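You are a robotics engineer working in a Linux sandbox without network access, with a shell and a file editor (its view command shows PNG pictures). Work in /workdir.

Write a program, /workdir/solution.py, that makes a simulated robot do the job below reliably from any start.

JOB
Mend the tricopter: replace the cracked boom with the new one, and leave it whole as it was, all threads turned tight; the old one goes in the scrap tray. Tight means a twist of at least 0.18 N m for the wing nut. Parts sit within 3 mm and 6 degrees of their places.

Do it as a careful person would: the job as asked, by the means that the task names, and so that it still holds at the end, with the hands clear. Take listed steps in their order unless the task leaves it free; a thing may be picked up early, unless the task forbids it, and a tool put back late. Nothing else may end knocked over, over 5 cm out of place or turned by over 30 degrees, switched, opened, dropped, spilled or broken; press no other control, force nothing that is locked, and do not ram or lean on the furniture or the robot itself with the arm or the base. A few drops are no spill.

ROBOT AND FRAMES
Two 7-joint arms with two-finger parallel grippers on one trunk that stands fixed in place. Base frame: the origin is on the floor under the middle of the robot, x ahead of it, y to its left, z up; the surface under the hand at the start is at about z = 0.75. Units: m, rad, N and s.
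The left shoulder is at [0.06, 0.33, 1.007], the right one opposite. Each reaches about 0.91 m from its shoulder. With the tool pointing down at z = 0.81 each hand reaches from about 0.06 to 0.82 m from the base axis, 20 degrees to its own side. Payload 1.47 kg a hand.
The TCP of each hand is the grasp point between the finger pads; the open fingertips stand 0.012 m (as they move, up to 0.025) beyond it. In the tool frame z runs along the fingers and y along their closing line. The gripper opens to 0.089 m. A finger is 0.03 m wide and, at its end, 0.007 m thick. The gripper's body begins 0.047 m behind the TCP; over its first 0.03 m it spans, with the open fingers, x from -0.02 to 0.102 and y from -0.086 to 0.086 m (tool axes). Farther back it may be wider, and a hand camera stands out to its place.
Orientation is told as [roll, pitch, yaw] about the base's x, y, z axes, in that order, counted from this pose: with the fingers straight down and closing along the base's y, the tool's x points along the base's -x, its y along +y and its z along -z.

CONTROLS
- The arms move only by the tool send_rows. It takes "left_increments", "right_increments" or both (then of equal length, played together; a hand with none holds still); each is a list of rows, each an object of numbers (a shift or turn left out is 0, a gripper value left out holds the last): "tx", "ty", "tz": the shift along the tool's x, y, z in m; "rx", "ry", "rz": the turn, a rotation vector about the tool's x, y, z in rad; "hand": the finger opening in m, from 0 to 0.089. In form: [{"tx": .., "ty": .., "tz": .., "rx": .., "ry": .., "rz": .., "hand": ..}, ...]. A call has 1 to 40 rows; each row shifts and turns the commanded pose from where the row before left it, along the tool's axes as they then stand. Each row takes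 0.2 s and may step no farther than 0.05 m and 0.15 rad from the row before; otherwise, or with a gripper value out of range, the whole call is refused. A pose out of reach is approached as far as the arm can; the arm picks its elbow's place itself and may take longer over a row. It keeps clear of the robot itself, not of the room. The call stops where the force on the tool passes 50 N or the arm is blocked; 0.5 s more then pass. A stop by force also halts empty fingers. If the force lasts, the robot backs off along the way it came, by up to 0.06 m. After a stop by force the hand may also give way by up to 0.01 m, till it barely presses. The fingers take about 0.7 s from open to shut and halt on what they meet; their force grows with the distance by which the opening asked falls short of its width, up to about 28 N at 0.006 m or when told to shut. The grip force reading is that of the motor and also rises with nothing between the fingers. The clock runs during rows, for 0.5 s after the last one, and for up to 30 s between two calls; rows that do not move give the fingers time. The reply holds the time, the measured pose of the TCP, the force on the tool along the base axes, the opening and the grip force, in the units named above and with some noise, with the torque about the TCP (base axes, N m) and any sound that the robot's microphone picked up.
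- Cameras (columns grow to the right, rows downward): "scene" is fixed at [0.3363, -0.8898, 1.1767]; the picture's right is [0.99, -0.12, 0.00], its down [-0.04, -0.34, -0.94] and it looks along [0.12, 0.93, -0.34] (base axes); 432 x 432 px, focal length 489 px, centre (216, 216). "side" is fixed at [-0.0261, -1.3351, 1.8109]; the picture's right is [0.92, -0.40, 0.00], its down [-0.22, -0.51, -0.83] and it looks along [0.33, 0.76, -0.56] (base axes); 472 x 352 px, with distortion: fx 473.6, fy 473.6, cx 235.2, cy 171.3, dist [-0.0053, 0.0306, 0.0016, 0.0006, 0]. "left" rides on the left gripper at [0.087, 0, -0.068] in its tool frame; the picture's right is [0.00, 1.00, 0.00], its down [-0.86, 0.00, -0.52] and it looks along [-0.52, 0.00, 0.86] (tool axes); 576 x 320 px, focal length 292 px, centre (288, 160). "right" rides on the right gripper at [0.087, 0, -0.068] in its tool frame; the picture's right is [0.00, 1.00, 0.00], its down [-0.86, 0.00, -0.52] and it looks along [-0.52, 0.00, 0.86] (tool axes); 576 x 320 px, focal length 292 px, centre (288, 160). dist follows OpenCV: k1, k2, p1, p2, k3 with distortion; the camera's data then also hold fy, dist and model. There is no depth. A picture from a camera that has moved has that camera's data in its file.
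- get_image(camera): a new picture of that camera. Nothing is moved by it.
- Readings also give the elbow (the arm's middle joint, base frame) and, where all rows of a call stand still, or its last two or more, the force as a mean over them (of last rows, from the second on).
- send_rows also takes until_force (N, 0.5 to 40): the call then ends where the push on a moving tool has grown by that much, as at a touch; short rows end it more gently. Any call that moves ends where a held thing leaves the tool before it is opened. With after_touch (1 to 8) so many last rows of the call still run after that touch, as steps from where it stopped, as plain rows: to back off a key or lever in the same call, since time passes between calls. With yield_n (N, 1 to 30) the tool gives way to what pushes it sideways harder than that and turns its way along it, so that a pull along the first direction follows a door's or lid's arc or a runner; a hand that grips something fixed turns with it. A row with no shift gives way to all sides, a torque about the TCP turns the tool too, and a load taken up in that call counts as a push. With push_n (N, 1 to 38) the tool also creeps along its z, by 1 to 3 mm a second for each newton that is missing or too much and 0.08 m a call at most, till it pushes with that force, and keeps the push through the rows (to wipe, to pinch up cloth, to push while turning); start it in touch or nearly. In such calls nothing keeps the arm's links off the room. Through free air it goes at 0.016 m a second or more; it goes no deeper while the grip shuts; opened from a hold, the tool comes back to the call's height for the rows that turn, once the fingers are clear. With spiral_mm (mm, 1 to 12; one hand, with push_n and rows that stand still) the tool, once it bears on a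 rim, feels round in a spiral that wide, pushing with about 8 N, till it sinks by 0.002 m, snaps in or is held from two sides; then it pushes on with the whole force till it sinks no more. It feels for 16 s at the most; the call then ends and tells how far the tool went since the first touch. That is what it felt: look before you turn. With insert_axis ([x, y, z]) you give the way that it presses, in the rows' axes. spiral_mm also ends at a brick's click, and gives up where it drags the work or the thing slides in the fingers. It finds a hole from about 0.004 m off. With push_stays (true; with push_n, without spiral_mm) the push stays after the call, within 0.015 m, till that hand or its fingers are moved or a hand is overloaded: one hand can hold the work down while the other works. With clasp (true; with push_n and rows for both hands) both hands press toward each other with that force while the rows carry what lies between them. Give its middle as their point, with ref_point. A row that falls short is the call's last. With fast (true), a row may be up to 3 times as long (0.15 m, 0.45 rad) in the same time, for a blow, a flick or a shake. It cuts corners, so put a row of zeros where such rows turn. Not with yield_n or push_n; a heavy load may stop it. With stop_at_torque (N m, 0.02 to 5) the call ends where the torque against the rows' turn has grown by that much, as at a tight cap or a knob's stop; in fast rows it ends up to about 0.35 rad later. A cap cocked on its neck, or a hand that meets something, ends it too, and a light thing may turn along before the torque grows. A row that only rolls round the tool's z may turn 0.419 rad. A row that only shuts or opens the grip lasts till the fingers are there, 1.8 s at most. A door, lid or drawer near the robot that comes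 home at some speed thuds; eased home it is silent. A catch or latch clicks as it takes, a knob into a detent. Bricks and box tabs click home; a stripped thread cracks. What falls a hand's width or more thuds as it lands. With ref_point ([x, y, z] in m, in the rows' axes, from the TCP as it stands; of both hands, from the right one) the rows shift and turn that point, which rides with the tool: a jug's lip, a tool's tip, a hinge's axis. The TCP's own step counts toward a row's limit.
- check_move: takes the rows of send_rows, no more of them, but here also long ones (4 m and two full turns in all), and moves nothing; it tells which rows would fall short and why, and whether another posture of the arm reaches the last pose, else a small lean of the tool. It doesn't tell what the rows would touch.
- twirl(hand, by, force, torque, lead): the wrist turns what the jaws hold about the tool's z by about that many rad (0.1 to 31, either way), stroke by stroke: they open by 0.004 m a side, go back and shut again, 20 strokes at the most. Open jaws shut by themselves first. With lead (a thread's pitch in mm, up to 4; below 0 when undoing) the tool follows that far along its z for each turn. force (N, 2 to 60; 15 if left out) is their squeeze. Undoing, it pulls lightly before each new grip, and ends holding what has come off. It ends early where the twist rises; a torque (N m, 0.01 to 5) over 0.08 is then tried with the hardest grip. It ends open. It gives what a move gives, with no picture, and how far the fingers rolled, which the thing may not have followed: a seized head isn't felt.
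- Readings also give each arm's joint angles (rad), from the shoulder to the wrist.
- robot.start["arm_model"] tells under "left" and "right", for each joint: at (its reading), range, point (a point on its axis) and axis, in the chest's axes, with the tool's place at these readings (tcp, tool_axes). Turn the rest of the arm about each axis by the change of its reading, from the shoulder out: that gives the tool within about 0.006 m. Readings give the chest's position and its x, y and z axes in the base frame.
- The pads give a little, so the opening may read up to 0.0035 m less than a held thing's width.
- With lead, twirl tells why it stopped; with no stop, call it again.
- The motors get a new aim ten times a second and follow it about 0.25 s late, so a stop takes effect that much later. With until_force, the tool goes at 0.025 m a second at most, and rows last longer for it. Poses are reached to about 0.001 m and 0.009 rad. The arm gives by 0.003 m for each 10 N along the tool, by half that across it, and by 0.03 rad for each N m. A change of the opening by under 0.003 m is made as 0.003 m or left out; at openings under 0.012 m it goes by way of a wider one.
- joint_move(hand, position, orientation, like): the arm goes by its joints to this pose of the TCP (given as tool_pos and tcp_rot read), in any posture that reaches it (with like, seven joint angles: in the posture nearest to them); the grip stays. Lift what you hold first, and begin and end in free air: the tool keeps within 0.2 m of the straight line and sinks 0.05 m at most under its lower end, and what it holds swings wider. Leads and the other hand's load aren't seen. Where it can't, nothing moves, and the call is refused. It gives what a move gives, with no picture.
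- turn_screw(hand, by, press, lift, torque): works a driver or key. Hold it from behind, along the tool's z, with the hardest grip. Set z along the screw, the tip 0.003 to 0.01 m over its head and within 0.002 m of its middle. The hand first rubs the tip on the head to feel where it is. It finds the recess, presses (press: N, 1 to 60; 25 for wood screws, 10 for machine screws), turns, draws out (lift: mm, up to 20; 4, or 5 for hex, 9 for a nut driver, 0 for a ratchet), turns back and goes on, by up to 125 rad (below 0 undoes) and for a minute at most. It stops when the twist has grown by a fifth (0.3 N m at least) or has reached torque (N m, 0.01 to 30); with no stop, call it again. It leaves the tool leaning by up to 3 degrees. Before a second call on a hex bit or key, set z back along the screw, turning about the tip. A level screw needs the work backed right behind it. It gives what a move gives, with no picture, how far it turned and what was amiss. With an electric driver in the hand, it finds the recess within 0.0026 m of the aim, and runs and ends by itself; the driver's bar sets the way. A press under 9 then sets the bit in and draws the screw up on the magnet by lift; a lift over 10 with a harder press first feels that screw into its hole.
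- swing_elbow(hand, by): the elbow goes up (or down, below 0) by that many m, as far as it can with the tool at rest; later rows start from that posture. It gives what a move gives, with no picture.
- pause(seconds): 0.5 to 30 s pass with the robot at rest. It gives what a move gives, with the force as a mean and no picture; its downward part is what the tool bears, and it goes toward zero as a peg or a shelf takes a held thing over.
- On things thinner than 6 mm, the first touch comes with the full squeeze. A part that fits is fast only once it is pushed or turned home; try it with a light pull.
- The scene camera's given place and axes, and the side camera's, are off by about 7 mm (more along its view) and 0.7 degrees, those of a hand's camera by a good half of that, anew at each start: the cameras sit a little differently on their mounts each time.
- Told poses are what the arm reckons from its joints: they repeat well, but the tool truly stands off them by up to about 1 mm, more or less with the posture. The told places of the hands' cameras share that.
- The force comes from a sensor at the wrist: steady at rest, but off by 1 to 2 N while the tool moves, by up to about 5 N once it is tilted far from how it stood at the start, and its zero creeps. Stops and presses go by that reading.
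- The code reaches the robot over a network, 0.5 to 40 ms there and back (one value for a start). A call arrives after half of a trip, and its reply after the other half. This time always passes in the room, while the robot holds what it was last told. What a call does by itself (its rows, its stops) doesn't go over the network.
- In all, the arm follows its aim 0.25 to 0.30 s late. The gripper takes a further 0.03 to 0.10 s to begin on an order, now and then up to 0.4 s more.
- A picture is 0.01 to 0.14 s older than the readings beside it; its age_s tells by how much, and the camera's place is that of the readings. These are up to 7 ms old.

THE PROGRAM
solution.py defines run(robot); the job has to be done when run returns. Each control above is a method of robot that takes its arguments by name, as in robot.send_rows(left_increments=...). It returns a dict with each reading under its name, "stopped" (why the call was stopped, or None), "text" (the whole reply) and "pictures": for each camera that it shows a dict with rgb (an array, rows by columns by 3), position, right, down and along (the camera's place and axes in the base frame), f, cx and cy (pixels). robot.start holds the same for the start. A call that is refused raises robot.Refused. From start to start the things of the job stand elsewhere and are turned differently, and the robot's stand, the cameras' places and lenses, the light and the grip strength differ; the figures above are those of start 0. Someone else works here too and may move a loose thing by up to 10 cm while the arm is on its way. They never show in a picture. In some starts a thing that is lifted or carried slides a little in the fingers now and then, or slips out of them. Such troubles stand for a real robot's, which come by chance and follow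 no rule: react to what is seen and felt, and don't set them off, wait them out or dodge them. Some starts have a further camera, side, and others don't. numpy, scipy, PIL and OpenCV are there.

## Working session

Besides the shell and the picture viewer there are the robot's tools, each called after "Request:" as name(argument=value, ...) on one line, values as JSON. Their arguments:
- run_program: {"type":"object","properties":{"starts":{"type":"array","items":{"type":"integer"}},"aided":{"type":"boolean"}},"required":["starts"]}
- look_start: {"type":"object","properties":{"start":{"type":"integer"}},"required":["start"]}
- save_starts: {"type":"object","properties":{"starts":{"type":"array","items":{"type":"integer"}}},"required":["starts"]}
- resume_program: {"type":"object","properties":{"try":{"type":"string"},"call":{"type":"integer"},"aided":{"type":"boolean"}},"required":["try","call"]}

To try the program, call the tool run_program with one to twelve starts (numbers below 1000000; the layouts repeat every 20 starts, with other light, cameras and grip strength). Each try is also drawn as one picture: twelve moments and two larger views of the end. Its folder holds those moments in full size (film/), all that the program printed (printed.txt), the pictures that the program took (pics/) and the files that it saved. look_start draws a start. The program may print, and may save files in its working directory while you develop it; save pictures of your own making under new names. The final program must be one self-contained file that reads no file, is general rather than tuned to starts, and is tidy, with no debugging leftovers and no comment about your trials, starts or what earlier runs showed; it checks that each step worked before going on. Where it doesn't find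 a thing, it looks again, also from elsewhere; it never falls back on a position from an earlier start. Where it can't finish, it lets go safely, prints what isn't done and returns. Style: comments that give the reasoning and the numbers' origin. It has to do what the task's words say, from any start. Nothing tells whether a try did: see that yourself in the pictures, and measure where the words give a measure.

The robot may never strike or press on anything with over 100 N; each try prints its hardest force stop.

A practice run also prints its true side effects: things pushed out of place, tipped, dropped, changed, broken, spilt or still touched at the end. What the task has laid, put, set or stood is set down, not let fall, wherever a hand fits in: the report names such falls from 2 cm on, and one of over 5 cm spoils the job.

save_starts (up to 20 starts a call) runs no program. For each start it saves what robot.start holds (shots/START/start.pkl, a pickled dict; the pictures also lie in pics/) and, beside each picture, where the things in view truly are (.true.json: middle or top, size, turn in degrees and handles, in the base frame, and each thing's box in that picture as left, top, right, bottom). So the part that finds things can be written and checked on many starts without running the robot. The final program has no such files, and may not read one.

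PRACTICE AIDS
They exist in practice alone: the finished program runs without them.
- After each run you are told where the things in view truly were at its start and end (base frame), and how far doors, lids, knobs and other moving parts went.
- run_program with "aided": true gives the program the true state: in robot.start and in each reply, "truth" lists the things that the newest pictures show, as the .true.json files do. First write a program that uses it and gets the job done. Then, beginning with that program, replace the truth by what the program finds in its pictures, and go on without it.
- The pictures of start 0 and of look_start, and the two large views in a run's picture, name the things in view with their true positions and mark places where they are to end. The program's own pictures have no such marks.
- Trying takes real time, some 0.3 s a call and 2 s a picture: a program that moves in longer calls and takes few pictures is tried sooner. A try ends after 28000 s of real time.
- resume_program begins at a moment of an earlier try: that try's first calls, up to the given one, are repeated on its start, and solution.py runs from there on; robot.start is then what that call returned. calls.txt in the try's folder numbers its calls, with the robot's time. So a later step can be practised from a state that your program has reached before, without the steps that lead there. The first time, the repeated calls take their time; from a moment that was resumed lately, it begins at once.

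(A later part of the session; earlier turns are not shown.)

```bash
cd /workdir && sed -n 1,450p job.py
```

```text
# ---------------------------------------------------------------- the job

Part = namedtuple('Part', 'pieces grip width opening middle radius')
PARTS = {
    'wing nut': Part([NUT], frame((0, 0, 0.037)), 0.004, 0.03, 0.0, 0.02),
    'clamp disc': Part([DISC], frame((0, 0, 0.025)), 0.055, 0.075, 0.0, 0.03),
    'old boom': Part(BOOM, frame((0.051, 0, 0.029)), 0.012, 0.036, 0.058, 0.072),
    'new boom': Part(BOOM, frame((0.051, 0, 0.029)), 0.012, 0.036, 0.058, 0.072),
}
Toppled = namedtuple('Toppled', 'pinch width opening tilt')
TOPPLED = {
    'wing nut': Toppled((0, 0, 0.0163), 0.035, 0.048, math.radians(65)),
    'new boom': Toppled((0.111, 0, 0.041), 0.028, 0.044, math.radians(75)),
}
NUT_ON_WINGS = Toppled((0, 0, 0.024), 0.035, 0.048, math.radians(32))
DISC_Z, NUT_Z, STUD_Z = 0.018, 0.030, 0.038
CARRY = 0.056
HOVER = 0.105
CLEAR_OF_WINGS = 0.045
PITCH = 0.001
TRIES = 5


class Job:
    def __init__(self, robot):
        self.robot = robot
        self.right, self.left = Arm(robot, 'right'), Arm(robot, 'left')
        self.z = 0.75
        self.bare = np.zeros(GRID.shape[:2], bool)
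        self.where = {}
        self.seats = {0, 1, 2}
        self.held = None
        self.give = self.zero = self.slack = None
        self.strokes = 0
        self.disc_yaw = None
        self.disc_wrist = 0.0
        self.first_views = [self.note(View(robot.start['pictures'][arm.side], arm.mount, arm.gap)) for arm in (self.right, self.left)]

    # ---- looking

    def note(self, view):
        self.bare |= view.plan(morph(view.table, cv2.MORPH_OPEN, 3), self.z) > 0.9
        return view

    def look(self, arm):
        return self.note(arm.look())

    def loose(self, p):
        sticks = np.vstack([place(seat(self.where['hub'], k), stick(0, 0.11)) for k in self.seats])
        return np.linalg.norm(sticks[:, :2] - p[:2], axis=1).min() > 0.012 and self.near_a_hand(p)

    def clear_of_hub(self, boom):
        return min(apart(p, self.middle('hub')) for p in place(boom, stick(-0.009, 0.125))) > 0.045

    def standing_boom(self, view, near):
        T = fit_boom(view, near) if near is not None and upright(near) else None
        if T is None or self.clear_of_hub(T):
            return T
        home = seat(self.where['hub'])
        return T if apart(origin(T), origin(home)) < 0.012 and turn_between(T, home) < 0.3 else None

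    def boom_in(self, view, name):
        T = self.standing_boom(view, self.where.get(name))
        if T is not None:
            return T
        for quality, rough in find_booms(view, self.z, self.loose):
            if quality > 0.68 and cracked(view, rough) == (name == 'old boom'):
                T = self.standing_boom(view, rough)
                if T is not None or self.clear_of_hub(rough):
                    return rough if T is None else T
        return None

    def disc_in(self, view):
        prior = self.where.get('clamp disc')
        found = find_disc(view, self.z + DISC_Z, prior)
        if found and apart(origin(found[0]), self.middle('hub')) < 0.005:
            return found[0]
        found = find_disc(view, self.z, prior)
        out = apart(origin(found[0]), self.middle('hub')) if found else 0
        return found[0] if out > 0.07 and (out < 0.15 or view.on_table(place(found[0], ring(0.045, 0, 24))) > 0.4) else None

    def spy(self, view, name):
        prior = self.where.get(name)
        if name == 'hub':
            T = None if prior is None else fit_hub(view, prior)
            T = find_hub(view, self.z, prior) if T is None else T
        elif name == 'tray':
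            T = find_tray(view, self.z, prior)
        elif name == 'clamp disc':
            T = self.disc_in(view)
        elif name == 'wing nut':
            T = find_nut(view, self.z, prior, self.loose)
        else:
            T = self.boom_in(view, name)
        if T is None or not self.near_a_hand(origin(T)):
            return None
        self.where[name] = T
        return T

    def near_a_hand(self, p):
        return p[0] > 0.2 and abs(p[1]) < 0.65 and min(apart(p, arm.shoulder) for arm in (self.right, self.left)) < 0.8

    def middle(self, name):
        return place(self.where[name], (PARTS[name].middle if name in PARTS else 0, 0, 0))

    def around(self, arm, p):
        for wrist in np.array([2.35, 0.8, -0.8, -2.35]) * (1 if arm.wrist > 0 else -1):
            yaw = arm.yaw_for(p, wrist)
            self.travel(arm, frame(arm.in_reach(at(p - 0.02 * heading(yaw), self.z + 0.21)), yaw), 0.08)
            yield self.look(arm)

    def all_over(self, arm):
        for out, wrist in ((0.48, -2.2), (0.48, 0.0), (0.48, 2.2), (0.58, 2.8), (0.58, 0.0)):
            for bearing in ((0.1, 0.65, -0.3) if arm is self.right else (-0.2, -0.7)):
                p = arm.in_reach(at(arm.shoulder + out * heading(bearing), self.z + 0.25))
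                self.travel(arm, frame(p, arm.yaw_for(p, wrist)))
                yield self.look(arm)

    def search(self, arm, name):
        if self.held is not None:
            self.put_aside(arm)
            self.search(arm, name)
            raise Mishap('the %s had been moved' % name)
        for _ in range(3 * (name in self.where)):
            views = []
            for view in self.around(arm, self.middle(name)):
                if self.spy(view, name) is not None:
                    return self.where[name]
                views.append(view)
            if name not in PARTS or not self.rescue(arm, name, views):
                break
        for view in self.all_over(arm):
            if self.spy(view, name) is not None:
                return self.where[name]
        raise Mishap('the %s is nowhere to be seen' % name)

    def sight(self, arm, name):
        T = self.spy(self.look(arm), name)
        return self.search(arm, name) if T is None else T

    def over_hub(self, offset):
        arm = self.right
        for _ in range(4):
            hub = self.where['hub']
            self.travel(arm, offset(hub))
            view = self.look(arm)
            T = fit_hub(view, hub)
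            if T is None and self.spy(view, 'hub') is None:
                self.search(arm, 'hub')
            elif T is not None:
                self.where['hub'] = T
                return view
        raise Mishap('the hub cannot be made out')

    # ---- finding room

    def walls(self):
        _, labels = cv2.connectedComponents((~morph(self.bare, cv2.MORPH_CLOSE, 3)).astype(np.uint8))
        return depth(labels != labels[0, 0])

    def room(self, but):
        room = depth(morph(self.bare, cv2.MORPH_CLOSE, 3))
        for name in self.where.keys() - {but}:
            extent = {'hub': 0.148, 'tray': 0.112}.get(name) or PARTS[name].radius
            room = np.minimum(room, distances(self.middle(name)) - extent)
        return room

    def free_spot(self, arms, radius, cost, but=None):
        views = self.all_over(arms[0])
        while True:
            room = self.room(but)
            total = cost + 3 * np.clip(0.12 - self.walls(), 0, None) + 3 * np.clip(radius + 0.03 - room, 0, None)
            total[room < radius] = np.inf
            for arm in arms:
                out = distances(arm.shoulder)
                total += 3 * np.clip(out - 0.58, 0, None)
                total[(out < (0.3 if arm is self.right else 0.38)) | (out > 0.68)] = np.inf
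            if np.isfinite(total.min()):
                return at(GRID[np.unravel_index(total.argmin(), total.shape)], self.z)
            if self.held is not None or next(views, None) is None:
                raise Mishap('there is no free place on the table')

    def travel(self, arm, goal, gap=None, exact=False):
        other = self.left if arm is self.right else self.right
        self.withdraw(other)
        if arm.resting or (arm.twisted() and self.held is None):
            if arm.aim[2, 3] < self.z + HOVER + 0.05:
                arm.go(raised(arm.aim, self.z + HOVER + 0.06), 0.02)
            p = arm.in_reach(at(origin(goal), max(goal[2, 3], self.z + HOVER + 0.06)))
            arm.resting = False
            arm.swing(frame(p, arm.yaw_for(p, np.clip(arm.wrist_at(p, yaw_of(goal)), -2.8, 2.8))))
        high = max(arm.aim[2, 3], goal[2, 3])
        if apart(origin(arm.aim), origin(goal)) > 0.02 or turn_between(arm.aim, goal) > 0.2:
            high = max(high, self.z + (HOVER if self.held is None else CARRY + PARTS[self.held].grip[2, 3]))
        if high > arm.aim[2, 3] + 0.002:
            arm.go(raised(arm.aim, min(high, self.z + HOVER + 0.02)) if arm.aim[2, 3] < self.z + HOVER else arm.aim, 0.015)
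        step = 0.04 if self.held is None else 0.025
        start, end = origin(arm.aim), origin(goal)
        if turn_between(arm.aim, goal) > 0.6 and high < self.z + 0.18:
            walls = self.walls()
            if walls[distances(start, end) < CELL].min(initial=1) < 0.1:
                detour = distances(start) + distances(end) + 9 * (walls < 0.11) + 9 * (distances(arm.shoulder) > 0.66)
                via = at(GRID[np.unravel_index(detour.argmin(), detour.shape)], high)
                for T in (arm.aim, goal):
                    arm.go(frame(via, yaw_of(T) + arm.bearing(via) - arm.bearing(origin(T))), step)
        if goal[2, 3] < self.z + HOVER - 0.002 and goal[2, 3] < high - 0.002:
            arm.go(raised(goal, min(high, self.z + HOVER)), step, gap)
            arm.go(goal, 0.01, exact=exact, until_force=5)
        else:
            arm.go(goal, step, gap, exact)

    def withdraw(self, arm):
        if not arm.resting:
            if arm.aim[2, 3] < self.z + HOVER + 0.02:
                arm.go(raised(arm.aim, self.z + HOVER + 0.02), 0.02)
            p = at(arm.shoulder + 0.32 * heading(0.2 * arm.sign - 0.3), self.z + (0.3 if arm is self.right else 0.45))
            arm.swing(frame(p, arm.yaw_for(p, np.clip(arm.wrist, -2.4, 2.4))), 0.35)
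            arm.resting = True

    # ---- picking up and setting down

    def hold_for(self, name):
        T = self.where[name]
        if name == 'wing nut' and T[2, 2] < -0.3:
            return NUT_ON_WINGS
        return PARTS[name] if upright(T) else TOPPLED.get(name, PARTS[name])

    def grip_pose(self, arm, name):
        T, hold = self.where[name], self.hold_for(name)
        if hold is not PARTS[name]:
            z = self.z + fingertip(hold.width) + 0.0006
            return frame(at(place(T, hold.pinch), z), math.atan2(-T[1, 2], -T[0, 2]))
        if not upright(T):
            return frame(at(place(T, (0.051, 0, 0.012)), self.z + 0.027), yaw_of(T))
        if name == 'wing nut':
            T = frame(origin(T), arm.nearest_yaw(T, math.pi, 0.0))
        elif name == 'clamp disc':
            T = frame(origin(T), self.disc_grip_yaw(arm, T))
        return T @ PARTS[name].grip

    def disc_grip_yaw(self, arm, T):
        if T[2, 3] > self.z + 0.01:
            return arm.nearest_yaw(self.where['hub'], math.pi / 3, 0.0)
        return arm.yaw_for(origin(T), 0.0)

    def level_wings(self, arm):
        opening = arm.gap
        arm.release(0.023)
        arm.lower(self.z + 0.0102 + fingertip(0.023), 3.0, 0.008)
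        arm.go(arm.by(0.004 * UP), 0.001)
        arm.release(opening)

    def reach_for(self, arm, name):
        unseen = blocked = 0
        for _ in range(8):
            standing = upright(self.where[name])
            self.travel(arm, raised(self.grip_pose(arm, name), self.z + HOVER), self.hold_for(name).opening)
            self.sight(arm, name)
            goal = self.grip_pose(arm, name)
            if apart(origin(goal), origin(arm.aim)) > 0.015 or turn_between(goal, arm.aim) > 0.2 or \
                    arm.aim[2, 3] > self.z + HOVER + 0.01 or upright(self.where[name]) != standing:
                continue
            arm.go(raised(goal, max(goal[2, 3] + 0.03, self.z + 0.078)), 0.02, exact=True)
            if self.hold_for(name) is TOPPLED['wing nut']:
                self.level_wings(arm)
            if arm.lower(goal[2, 3], 4.0, 0.0):
                blocked += 1
                if blocked > standing:
                    self.rescue(arm, name, list(self.around(arm, self.middle(name))))
            elif standing and self.spy(self.look(arm), name) is None and not unseen:
                unseen += 1
            else:
                goal = self.grip_pose(arm, name)
                if apart(origin(goal), origin(arm.pose)) < 0.006 and turn_between(goal, arm.pose) < 0.15:
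                    if np.linalg.norm(origin(goal) - origin(arm.pose)) > 0.0008 or turn_between(goal, arm.pose) > 0.02:
                        arm.aim = arm.pose
                        arm.go(goal)
                    return self.hold_for(name)
        raise Mishap('the %s could not be gripped' % name)

    def fetch(self, arm, name):
        if name not in self.where:
            self.search(arm, name)
        for _ in range(5):
            hold = self.reach_for(arm, name)
            if hold is PARTS[name]:
                arm.grip(hold.width)
                self.held = name
                inside = relative(arm.pose, self.where[name])
                yaw = yaw_of(inside) if name == 'clamp disc' else yaw_of(inside) - wrap(yaw_of(inside), math.pi)
                return frame((inside[0, 3], 0, inside[2, 3]), yaw)
            if not arm.close_in():
                raise Mishap('the fallen %s was missed' % name)
            arm.width, self.held = arm.gap, name
            self.stand_up(arm, hold)
        raise Mishap('the %s will not stand' % name)

    def stand_up(self, arm, hold):
        name = self.held
        here, radius, room = origin(arm.pose), PARTS[name].radius + 0.03, self.room(name)
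        plans = []
        for wrist in (-0.85, 0.85):
            yaw = arm.yaw_for(here, wrist)
            behind = [ndimage.shift(room, -d * heading(yaw)[:2] / CELL, order=0) for d in (0.06, 0.12)]
            cost = distances(here) + 4 * np.clip(0.05 - np.minimum(*behind), 0, None) + 3 * np.clip(0.5 - distances(arm.shoulder), 0, None)
            p = self.free_spot([arm], radius, cost, name)
            plans.append((cost.flat[distances(p).argmin()] + 0.02 * abs(arm.wrist - wrist), p, yaw))
        _, p, yaw = min(plans, key=lambda plan: plan[0])
        self.lift(arm)
        self.travel(arm, frame(at(p, arm.aim[2, 3]), yaw))
        tilted = frame(at(p, self.z + 0.075), yaw, hold.tilt)
        arm.go(tilted, 0.02, until_force=10)
        arm.lower(self.z + 0.015, 3.0, 0.045)
        arm.release(hold.opening + 0.01)
        self.held = None
        self.where[name] = frame(at(p - 0.015 * heading(yaw), self.z), yaw)
        arm.go(arm.by(0.05 * arm.aim[:3, 2] + 0.02 * UP), 0.01)
        arm.go(frame(at(p, self.z + HOVER + 0.03), yaw), 0.02)
        self.sight(arm, name)

    def locate_askew(self, name, views):
        hub, part = self.where['hub'], PARTS[name]
        booms = [place(seat(hub, k), piece) for k in self.seats for piece in BOOM]
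        others = [place(self.where[n], piece) for n in self.where.keys() & PARTS.keys() - {name} for piece in PARTS[n].pieces]
        fixed = [place(hub, piece) for piece in HUB] + [place(self.where['tray'], piece) for piece in TRAY_WALLS]
        points, _ = views[0].patch(at(self.middle(name), self.z), 0.13, 0.001)
        floor = relief(booms + others + fixed, points)
        masks = []
        for view in views:
            if name == 'wing nut':
                mask = (greyness(view) > 0.6) & (view.norm[..., 1] > 0.62)
            else:
                mask = view.orange if name == 'clamp disc' else morph(view.timber, cv2.MORPH_CLOSE, 17)
            masks.append(mask & view.open & ~morph(outline(view, np.eye(4), booms), cv2.MORPH_DILATE, 3))
        bodies, widest = carve(views, masks, points, floor), 0.07
        if part.pieces is BOOM:
            bodies, widest = list(sticks_through(bodies, views, masks)), 0.023
            black = [morph(view.dark & ~outline(view, np.eye(4), booms + fixed), cv2.MORPH_OPEN, 5) for view in views]
            floor = np.maximum(floor, relief(carve(views, black, points, floor), points))
        for spots in bodies:
            middle = spots.mean(0)
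            size = np.linalg.norm(spots - middle, axis=1).max() / part.radius
            if 0.3 < size < 1.3 and self.bare[abs(distances(middle) - 0.09) < CELL].mean() > 0.35:
                tips, opening = pinch_for(spots, widest, points, floor)
                if tips is not None:
                    return at(middle, self.z), tips, opening
        return None, None, None

    def rescue(self, arm, name, views):
        middle, tips, opening = self.locate_askew(name, views)
        if tips is None:
            return False
        part = PARTS[name]
        carry = self.free_spot([arm], part.radius + 0.03, distances(middle), name) - middle
        goal = frame(origin(tips) + 0.025 * UP, arm.nearest_yaw(tips, math.pi, 0.0))
        self.travel(arm, raised(goal, self.z + HOVER), opening, exact=True)
        unloaded = arm.rest()
        arm.lower(goal[2, 3], 4.0, 0.0)
        self.where[name] = frame(middle, yaw_of(goal)) @ frame((-part.middle, 0, 0))
        arm.close_in()
        arm.go(arm.by(0.008 * UP), 0.002)
        if arm.gap > 0.002 and arm.rest()[2] > unloaded[2] - 1.8:
            arm.width, self.held = arm.gap, name
            arm.go(raised(arm.aim, self.z + HOVER + 0.015), 0.005)
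            self.travel(arm, arm.by(carry))
            arm.lower(self.z + 0.025, 5.0, 0.04)
            self.where[name] = shifted(self.where[name], carry)
        else:
            arm.go(arm.by(-0.008 * UP), 0.002)
        arm.release(opening)
        self.held = None
        return True

    def lift(self, arm):
        arm.go(raised(arm.aim, self.z + CARRY + PARTS[self.held].grip[2, 3]), 0.008)

    def set_down(self, arm, z):
        name = self.held
        arm.lower(z - 0.004, 3.0, 0.014)
        if arm.pose[2, 3] > z + 0.01:
            self.bare &= distances(origin(arm.pose)) > PARTS[name].radius
            raise Mishap('something lies where the %s was to be set down' % name)
        arm.release(max(PARTS[name].opening, arm.gap + 0.012))
        self.held = None
        self.where[name] = raised(arm.pose @ np.linalg.inv(PARTS[name].grip), self.z)

    def park(self, arm, p, yaw):
        name = self.held
        self.travel(arm, frame(at(p, arm.aim[2, 3]), yaw))
        self.set_down(arm, self.z + PARTS[name].grip[2, 3])
        arm.go(raised(arm.aim, self.z + HOVER), 0.02)
        self.sight(arm, name)

    def put_aside(self, arm):
        name = self.held
        self.lift(arm)
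        self.park(arm, self.free_spot([arm], PARTS[name].radius + 0.02, distances(origin(arm.aim)), name), yaw_of(arm.aim))

    def parking(self, name):
        hub = self.where['hub']
        cost = distances(origin(hub))
        for other in ('tray', 'new boom'):
            cost = cost + 2 * np.clip(0.12 - distances(place(hub, (0.08, 0, 0)), self.middle(other)), 0, None)
        if self.scrapper(seat(hub)) is None:
            cost = cost + np.clip(0.75 - distances(self.left.shoulder), 0, None)
        return self.free_spot([self.right], PARTS[name].opening / 2 + 0.025, cost, name)

    # ---- the steps

    def find(self, name):
        if name in self.where or not any(self.spy(view, name) is not None for view in self.first_views):
            self.search(self.right, name)

    def survey(self):
        self.find('hub')
        self.calibrate(self.right)
        self.give = -0.0002 * heading(self.right.bearing(self.middle('hub'))) - 0.00055 * UP
        self.first_views[0].remount(self.right.mount)
        self.find('tray')
        self.find('new boom')
        if self.scrapper(seat(self.where['hub'])) is self.left:
            self.calibrate(self.left)

    def feel_table(self):
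        arm = self.right
        p = self.free_spot([arm], 0.05, distances(origin(arm.pose)))
        self.travel(arm, frame(at(p, self.z + HOVER), arm.yaw_for(p, -2.2)), 0.0)
        if not arm.lower(self.z - 0.02, 4.0, 0.0):
            raise Mishap('the table is not where it should be')
        arm.go(arm.by(0.004 * UP))
        if not arm.lower(arm.aim[2, 3] - 0.008, 3.0):
            raise Mishap('the table is not where it should be')
        self.z = arm.pose[2, 3] - fingertip(arm.gap)
        arm.go(raised(arm.aim, self.z + HOVER), 0.03, gap=CLEAR_OF_WINGS)

    def calibrate(self, arm):
        seen = []
        for wrist, height in ((-2.2, 0.15), (-2.2, HOVER), (-0.7, HOVER), (0.8, HOVER), (2.2, HOVER), (2.2, 0.15)):
            p = arm.in_reach(at(origin(self.where['hub']), self.z + height))
            self.travel(arm, frame(p, arm.yaw_for(p, wrist)), CLEAR_OF_WINGS)
            view = self.look(arm)
            found = find_disc(view, self.z + DISC_Z, self.where['hub'])
            if found:
                seen.append((view, *found))
            if not found or apart(origin(found[0]), origin(self.where['hub'])) > 0.02:
                self.sight(arm, 'hub')
        seen = [s for s in seen if apart(origin(s[1]), origin(seen[-1][1])) < 0.02]
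        if len(seen) < 4:
```

```bash
cd /workdir && sed -n 451,900p job.py
```

```text
            raise Mishap('the clamp disc was not seen well enough to check the camera')
        first = seen[0][1]

        def misses(x):
            out = [x[:6] / (0.012, 0.012, 0.02, 0.025, 0.025, 0.025)]
            for view, T, dots, uv in seen:
                view.remount(x[:6])
                sixths = yaw_of(T) - yaw_of(first) - wrap(yaw_of(T) - yaw_of(first), math.pi / 3)
                out.append((view.pixels(place(nudged(first, x[6:] + (0, 0, sixths)), dots)) - uv).ravel())
            return np.concatenate(out)
        x = solve(misses, np.zeros(9))
        if np.median(np.abs(misses(x))) > 0.8:
            raise Mishap('the views of the clamp disc do not agree')
        arm.mount = x[:6]
        disc = self.where['clamp disc'] = nudged(first, x[6:])
        self.where['hub'] = shifted(self.where['hub'], at(origin(disc) - origin(self.where['hub']), 0))
        self.disc_yaw = yaw_of(disc) - yaw_of(self.where['hub'])

    def on_stud(self, height, wrist=None, yaw=None):
        def offset(hub):
            p = origin(hub) + height * UP
            return frame(p, self.right.yaw_for(p, wrist) if yaw is None else yaw)
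        return offset

    def nut_on_stud(self, wrist):
        view = self.over_hub(self.on_stud(HOVER, wrist))
        stud = origin(self.where['hub'])
        quality, nut = fit_nut(view, greyness(view), standing_nuts(stud + NUT_Z * UP))
        ray, offset = origin(nut) + 0.012 * UP - view.eye, (origin(nut) - stud)[:2]
        rise = np.clip(-ray[2] * (offset @ ray[:2]) / (ray[:2] @ ray[:2]), 0, 0.008)
        if quality < 0.45 or np.linalg.norm(offset + rise * ray[:2] / ray[2]) > 0.004:
            return None, None
        return nut, rise

    def pinch_nut(self, wrist):
        arm = self.right
        nut, rise = self.nut_on_stud(wrist)
        if nut is None:
            return None
        self.over_hub(self.on_stud(HOVER, yaw=arm.nearest_yaw(nut, math.pi, wrist)))
        base = frame(origin(self.where['hub']) + (NUT_Z + rise * (rise > 0.002)) * UP, yaw_of(arm.aim)) @ PARTS['wing nut'].grip
        arm.go(base, 0.005, CLEAR_OF_WINGS, exact=True, until_force=5)
        self.zero, self.slack = arm.rest(), arm.twist
        arm.grip(0.004)
        return arm.aim

    def bear(self, base, force):
        arm = self.right
        for _ in range(5):
            arm.play(arm.line(shifted(arm.aim, origin(base) + force * self.give - origin(arm.aim)), 0.005) + [{}] * 3)
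            miss = arm.force - self.zero - force * UP
            self.give = np.clip(self.give + miss * (0.0002, 0.0002, 0.0004) / force, (-0.0004, -0.0004, -0.0008), 0.0004)
            if np.abs(miss).max() < 2:
                break

    def hold_at(self, p):
        arm = self.right
        return arm.line(shifted(arm.aim, p - origin(arm.aim)), 0.007)

    def regrip(self, base, back, rise, look):
        arm = self.right
        arm.width = None
        p = origin(base) + rise * UP
        arm.play(self.hold_at(origin(base)) + [{'hand': CLEAR_OF_WINGS}] + self.hold_at(p) + arm.spin(back))
        hub = fit_hub(arm.look(), self.where['hub']) if look else None
        if hub is not None:
            self.where['hub'] = hub
            p = at(origin(hub), p[2])
        if hub is not None or np.linalg.norm(origin(arm.pose) - p) > 0.0015:
            arm.aim = arm.pose
            arm.go(frame(p, yaw_of(arm.pose)))
        self.slack = arm.twist
        arm.grip(0.004)
        return arm.aim

    def nut_holds(self, base, lifts=(0.003,)):
        arm = self.right
        rows = self.hold_at(origin(base))
        for lift in lifts:
            arm.play(rows + arm.line(raised(arm.aim, base[2, 3] + lift), 0.002) + [{}] * 4)
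            if arm.force[2] - self.zero[2] < -1.3:
                return True
            rows = []
        return False

    def nut_comes_off(self, base):
        self.held = 'wing nut'
        if self.nut_holds(base, (0.003, 0.009, 0.015, 0.02)):
            self.held = None
        return self.held is not None

    def risen(self, base):
        return base[2, 3] - self.z - NUT_Z - PARTS['wing nut'].grip[2, 3]

    def unscrew(self):
        arm = self.right
        base = self.pinch_nut(1.2)
        if base is None:
            return False
        if self.risen(base) < 0.004:
            self.bear(base, 15)
        elif self.nut_comes_off(base):
            return True
        turn = arm.wrist + math.pi / 2
        for stroke in range(24):
            nearly = self.risen(base) > 0.004
            rows = self.hold_at(origin(base) + (6 if nearly else 15) * self.give)
            if stroke == 0:
                rows += arm.spin(0.5, 0.1)
            if arm.play(rows + arm.spin(turn - 0.5 * (stroke == 0))):
                raise Mishap('the wing nut does not turn')
            self.strokes = min(13, self.strokes + 1)
            if nearly and self.nut_comes_off(base):
                return True
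            base = self.regrip(base, -math.pi, PITCH * turn / (2 * math.pi) * (self.risen(base) < 0.006), stroke % 3 == 0)
            turn = math.pi
        raise Mishap('the wing nut does not come off')

    def take_nut_off(self):
        arm = self.right
        p = self.parking('wing nut')
        if self.unscrew():
            self.lift(arm)
            self.park(arm, p, arm.yaw_for(p, 0.0))
        else:
            self.where.setdefault('wing nut', self.where['hub'])
            self.sight(arm, 'wing nut')

    def disc_on_stud(self):
        for wrist in (0.0, 0.8, 1.6, -0.8):
            T = self.spy(self.over_hub(self.on_stud(HOVER, wrist)), 'clamp disc')
            if T is not None:
                return apart(origin(T), self.middle('hub')) < 0.005
        return False

    def take_disc_off(self):
        arm = self.right
        if self.disc_on_stud():
            p = self.parking('clamp disc')
            self.fetch(arm, 'clamp disc')
            self.disc_wrist = arm.wrist_at(origin(arm.pose), yaw_of(arm.pose))
            self.lift(arm)
            self.park(arm, p, arm.yaw_for(p, 0.0))
        else:
            self.sight(arm, 'clamp disc')

    def tray_goal(self, arm):
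        tray = self.where['tray']
        spots = place(tray, box((-0.012, 0, 0.012), (-0.01, 0, 0.01), (0,)))
        reach = arm.reach(self.z + CARRY + 0.03) - 0.008
        p = min(spots, key=lambda p: apart(p, origin(tray)) + 9 * max(0, apart(p, arm.shoulder) + 0.007 - reach))
        yaw = arm.nearest_yaw(tray, math.pi, 0.0)
        p = p - 0.007 * heading(yaw)
        return frame(at(p, self.z + CARRY + 0.029), yaw) if apart(p, arm.shoulder) < reach else None

    def in_tray(self, view):
        inside = place(self.where['tray'], box(np.arange(-0.09, 0.09, 0.002), np.arange(-0.044, 0.045, 0.002), (0.02,)))
        return view.share(view.timber, inside) > 0.012 and view.share(view.red, inside) > 0.3

    def across_tray(self, arm, height):
        for _ in range(4):
            tray = self.where['tray']
            yaw = arm.nearest_yaw(tray @ frame((0, 0, 0), math.pi / 2), math.pi, 0.0)
            self.travel(arm, frame(arm.in_reach(at(origin(tray) + 0.03 * heading(yaw), self.z + height)), yaw))
            view = self.look(arm)
            T = self.spy(view, 'tray')
            if T is None:
                self.search(arm, 'tray')
            elif apart(origin(T), origin(tray)) < 0.02:
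                return view
        raise Mishap('the tray cannot be made out')

    def scrapper(self, boom):
        """The arm that reaches both the boom and the tray, if there is one."""
        grip = boom @ PARTS['old boom'].grip
        for arm in (self.right, self.left):
            if self.tray_goal(arm) is not None and apart(origin(grip), arm.shoulder) < 0.69 and \
                    (arm is self.right or abs(arm.wrist_at(origin(grip), yaw_of(grip))) < 2.8):
                return arm
        return None

    def pass_on(self, name, giver):
        arms = (self.right, self.left)
        p = self.free_spot(arms, 0.075, distances(self.middle(name)) + distances(self.middle('tray')), name)
        yaw = min(np.arange(0, 6.28, 0.1), key=lambda yaw: max(abs(arm.wrist_at(p, yaw)) for arm in arms))
        self.fetch(giver, name)
        self.lift(giver)
        self.park(giver, p, yaw)

    def scrap_old_boom(self):
        name = 'old boom'
        self.where.setdefault(name, seat(self.where['hub']))
        self.seats.discard(0)
        if self.scrapper(self.where[name]) is None:
            self.pass_on(name, min((self.right, self.left), key=lambda arm: self.tray_goal(arm) is not None))
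        arm = self.scrapper(self.where[name])
        if arm is None:
            raise Mishap('the tray is out of reach')
        self.fetch(arm, name)
        self.lift(arm)
        self.across_tray(arm, CARRY + 0.029)
        goal = self.tray_goal(arm)
        if goal is None:
            raise Mishap('the tray is out of reach')
        self.travel(arm, goal)
        self.set_down(arm, self.z + 0.004 + 0.029)
        if not self.in_tray(self.across_tray(arm, HOVER + 0.02)):
            raise Mishap('the old boom is not in the tray')
        del self.where[name]

    def rivet_misses(self):
        rays = [[], [], []]
        for turn in (0.9, -0.9):
            view = self.over_hub(lambda hub: hub @ frame((0, 0, HOVER), turn))
            for k in range(3):
                T = seat(self.where['hub'], k)
                uv = find_rivet(view, T, 0.008)
                if uv is not None:
                    way = view.onto(uv, self.z) - view.eye
                    across = np.eye(3) - np.outer(way, way) / (way @ way)
                    rays[k].append((across, across @ (view.eye - place(T, RIVET))))
        return [np.linalg.solve(pair[0][0] + pair[1][0], pair[0][1] + pair[1][1]) if len(pair) == 2 else None
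                for pair in rays]

    def fit_new_boom(self):
        arm, name = self.right, 'new boom'
        to_hand = np.linalg.inv(self.fetch(arm, name))
        self.lift(arm)
        self.over_hub(lambda hub: seat(hub) @ frame((-0.012, 0, CARRY)) @ to_hand)
        goal = seat(self.where['hub']) @ to_hand
        arm.go(shifted(goal, CARRY * UP))
        arm.go(shifted(goal, 0.02 * UP), 0.006, exact=True, until_force=5)
        for _ in range(4):
            arm.lower(goal[2, 3] - 0.005, 6.0, 0.02)
            grip = arm.pose
            arm.release(PARTS[name].opening)
            self.held = None
            self.where[name] = seat(self.where['hub'])
            miss = self.rivet_misses()[0]
            if miss is None or not -0.002 < miss[2] < 0.009:
                break
            if miss[2] < 0.0025 and math.hypot(*miss[:2]) < 0.0022:
                del self.where[name]
                self.seats.add(0)
                return
            self.travel(arm, grip, exact=True)
            arm.grip(PARTS[name].width)
            self.held = name
            arm.go(arm.by(0.005 * UP), 0.002)
            arm.go(shifted(raised(grip, arm.aim[2, 3]), -at(miss, 0)), exact=True)
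        raise Mishap('the new boom is not in its seat')

    def put_disc_back(self):
        arm, name = self.right, 'clamp disc'
        inside = self.fetch(arm, name)
        self.lift(arm)

        def over_stud(height):
            def offset(hub):
                wanted = frame(origin(hub), yaw_of(hub) + self.disc_yaw - yaw_of(inside))
                yaw = arm.nearest_yaw(wanted, math.pi / 3, self.disc_wrist) + yaw_of(inside)
                return frame(origin(hub) + height * UP, yaw) @ np.linalg.inv(inside)
            return offset
        self.over_hub(over_stud(CARRY))
        goal = over_stud(DISC_Z)(self.where['hub'])
        for hop in np.vstack([np.zeros(3), ring(0.001, 0, 6), ring(0.002, 0, 12)]):
            arm.go(shifted(goal, hop + (STUD_Z - DISC_Z + 0.005) * UP), 0.005, exact=True)
            arm.lower(goal[2, 3] - 0.004, 3.0, 0.03)
            if arm.pose[2, 3] < goal[2, 3] + 0.005:
                break
            if arm.pose[2, 3] < goal[2, 3] + 0.012:
                self.put_aside(arm)
                self.where['new boom'] = seat(self.where['hub'])
                self.seats.discard(0)
                self.fit_new_boom()
                raise Mishap('the clamp disc stood high on the booms')
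            arm.go(arm.by(0.005 * UP))
        else:
            raise Mishap('the clamp disc does not go over the stud')
        arm.release(PARTS[name].opening)
        self.held = None
        self.where[name] = raised(self.where['hub'], self.z + DISC_Z)
        if not self.disc_on_stud():
            raise Mishap('the clamp disc does not lie flat on the booms')

    def start_nut(self):
        arm, name = self.right, 'wing nut'
        inside = self.fetch(arm, name)
        self.lift(arm)
        self.over_hub(self.on_stud(CARRY + 0.037, -math.pi / 2))
        yaw = yaw_of(arm.aim)
        top = frame(origin(self.where['hub']) + STUD_Z * UP, yaw) @ frame(-origin(inside))
        for hop in np.vstack([np.zeros(3), ring(0.001, 0, 6)]):
            arm.go(shifted(top, hop + 0.006 * UP), 0.005, exact=True)
            self.zero = arm.rest()
            if not arm.lower(top[2, 3] - 0.008, 3.0, 0.02):
                break
            base = frame(origin(arm.pose), yaw)
            arm.play(self.hold_at(origin(base) + 4 * self.give) + arm.spin(-math.pi, 0.3))
            if self.nut_holds(base):
                self.held = None
                del self.where[name]
                return shifted(base, min(0, 0.0065 - self.risen(base)) * UP)
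            arm.go(arm.by(0.005 * UP))
            arm.play(arm.spin(math.pi))
        raise Mishap('the wing nut does not take the thread')

    def screw_nut_on(self):
        arm = self.right
        if 'wing nut' not in self.where:
            if self.nut_on_stud(0.0)[0] is not None:
                return
            self.take_nut_off()
        elif apart(self.middle('wing nut'), self.middle('hub')) < 0.04:
            self.take_nut_off()
        base = self.start_nut()
        for stroke in range(max(1, self.strokes - 4)):
            base = self.regrip(base, math.pi, -PITCH / 2, stroke % 3 == 0)
            if arm.play(self.hold_at(origin(base) + 12 * self.give) + arm.spin(arm.wrist - math.pi / 2), stop_at_torque=0.22):
                break
        self.leave_nut(base)

    def leave_nut(self, base):
        arm = self.right
        arm.play(self.hold_at(origin(base)))
        arm.release(CLEAR_OF_WINGS)

    def square_disc(self):
        arm, name = self.right, 'clamp disc'
        for _ in range(3):
            seen = self.disc_on_stud()
            turn = wrap(yaw_of(self.where['hub']) + self.disc_yaw - yaw_of(self.where[name]), math.pi / 3)
            if not seen or abs(turn) < math.radians(2.5):
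                return
            self.travel(arm, self.grip_pose(arm, name), PARTS[name].opening, exact=True)
            arm.grip(PARTS[name].width)
            arm.play(arm.spin(turn, 0.05))
            arm.release(PARTS[name].opening)

    def tighten_nut(self):
        base = self.pinch_nut(-math.pi / 2)
        if base is None:
            raise Mishap('the wing nut is not on the stud')
        for stroke in range(20):
            if self.tighten(base):
                return
            base = self.regrip(base, math.pi, -PITCH / 2 if self.risen(base) > 0.0003 else 0, stroke % 3 == 1)
        raise Mishap('the wing nut does not come tight')

    def tighten(self, base):
        arm = self.right
        self.bear(base, 20)
        for _ in range(40):
            twist = arm.twist - self.slack
            if twist > 0.29:
                arm.play(arm.spin(0.06))
                self.leave_nut(base)
                return True
            if arm.wrist > (1.5 if twist < 0.07 else 2.7):
                return False
            if arm.play(arm.spin(-np.clip((0.31 - twist) / 1.1, 0.05, 0.27), 0.14)):
                raise Mishap('the wing nut is jammed')
        return False

    def inspect(self):
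        nut, rise = self.nut_on_stud(0.0)
        if nut is None or rise > 0.003:
            raise Mishap('the wing nut is not down on the clamp disc')
        views = list(self.around(self.right, self.middle('hub')))
        for k in range(3):
            T = seat(self.where['hub'], k)
            if sum(taken(view, T) and not cracked(view, T) for view in views) < 2:
                raise Mishap('a sound boom is not seen in each seat')

    def finish(self, arm):
        if arm.width is not None:
            arm.lower(self.z + 0.02, 3.0, 0.03)
            arm.release(min(0.089, arm.gap + 0.02))
            self.held = None
        self.withdraw(arm)

    def recover(self):
        for arm in (self.right, self.left):
            arm.read(self.robot.pause(seconds=0.5))
            arm.aim = arm.pose
            if arm.width is not None and self.held is not None:
                self.put_aside(arm)
            elif arm.pose[2, 3] < self.z + HOVER + 0.03:
                if self.held is not None:
                    self.where[self.held] = raised(arm.pose @ np.linalg.inv(PARTS[self.held].grip), self.z)
                    self.held = None
                arm.release(max(arm.gap + 0.012, 0.03))
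                arm.go(frame(at(origin(arm.aim), self.z + HOVER + 0.03), yaw_of(arm.aim)), 0.02)

    def persist(self, step):
        troubles = (Mishap, self.robot.Refused, ValueError, cv2.error)
        for _ in range(TRIES):
            try:
                step()
                return True
            except troubles as mishap:
                print('Trying again:', mishap)
            try:
                self.recover()
            except troubles as mishap:
                print('While clearing the hands:', mishap)
        return False


def distances(a, b=None):
    offset = GRID - at(a, 0)
    if b is not None:
        way = at(b - a, 0)
        offset = offset - np.clip(offset @ way / max(way @ way, 1e-9), 0, 1)[..., None] * way
    return np.linalg.norm(offset, axis=2)


def run(robot):
    job = Job(robot)
    steps = [('feel the table', job.feel_table),
             ('find the parts', job.survey),
             ('take the wing nut off', job.take_nut_off),
             ('take the clamp disc off', job.take_disc_off),
             ('lay the cracked boom in the scrap tray', job.scrap_old_boom),
             ('fit the new boom', job.fit_new_boom),
             ('put the clamp disc back', job.put_disc_back),
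             ('screw the wing nut on', job.screw_nut_on),
             ('turn the clamp disc as it was', job.square_disc),
             ('tighten the wing nut', job.tighten_nut),
             ('check the tricopter', job.inspect)]
    for i, (_, step) in enumerate(steps):
        if not job.persist(step):
            print('Not done: ' + '; '.join(what for what, _ in steps[i:]))
            break
    else:
        print('The tricopter is mended.')
    for arm in (job.left, job.right):
        job.persist(lambda: job.finish(arm))
```

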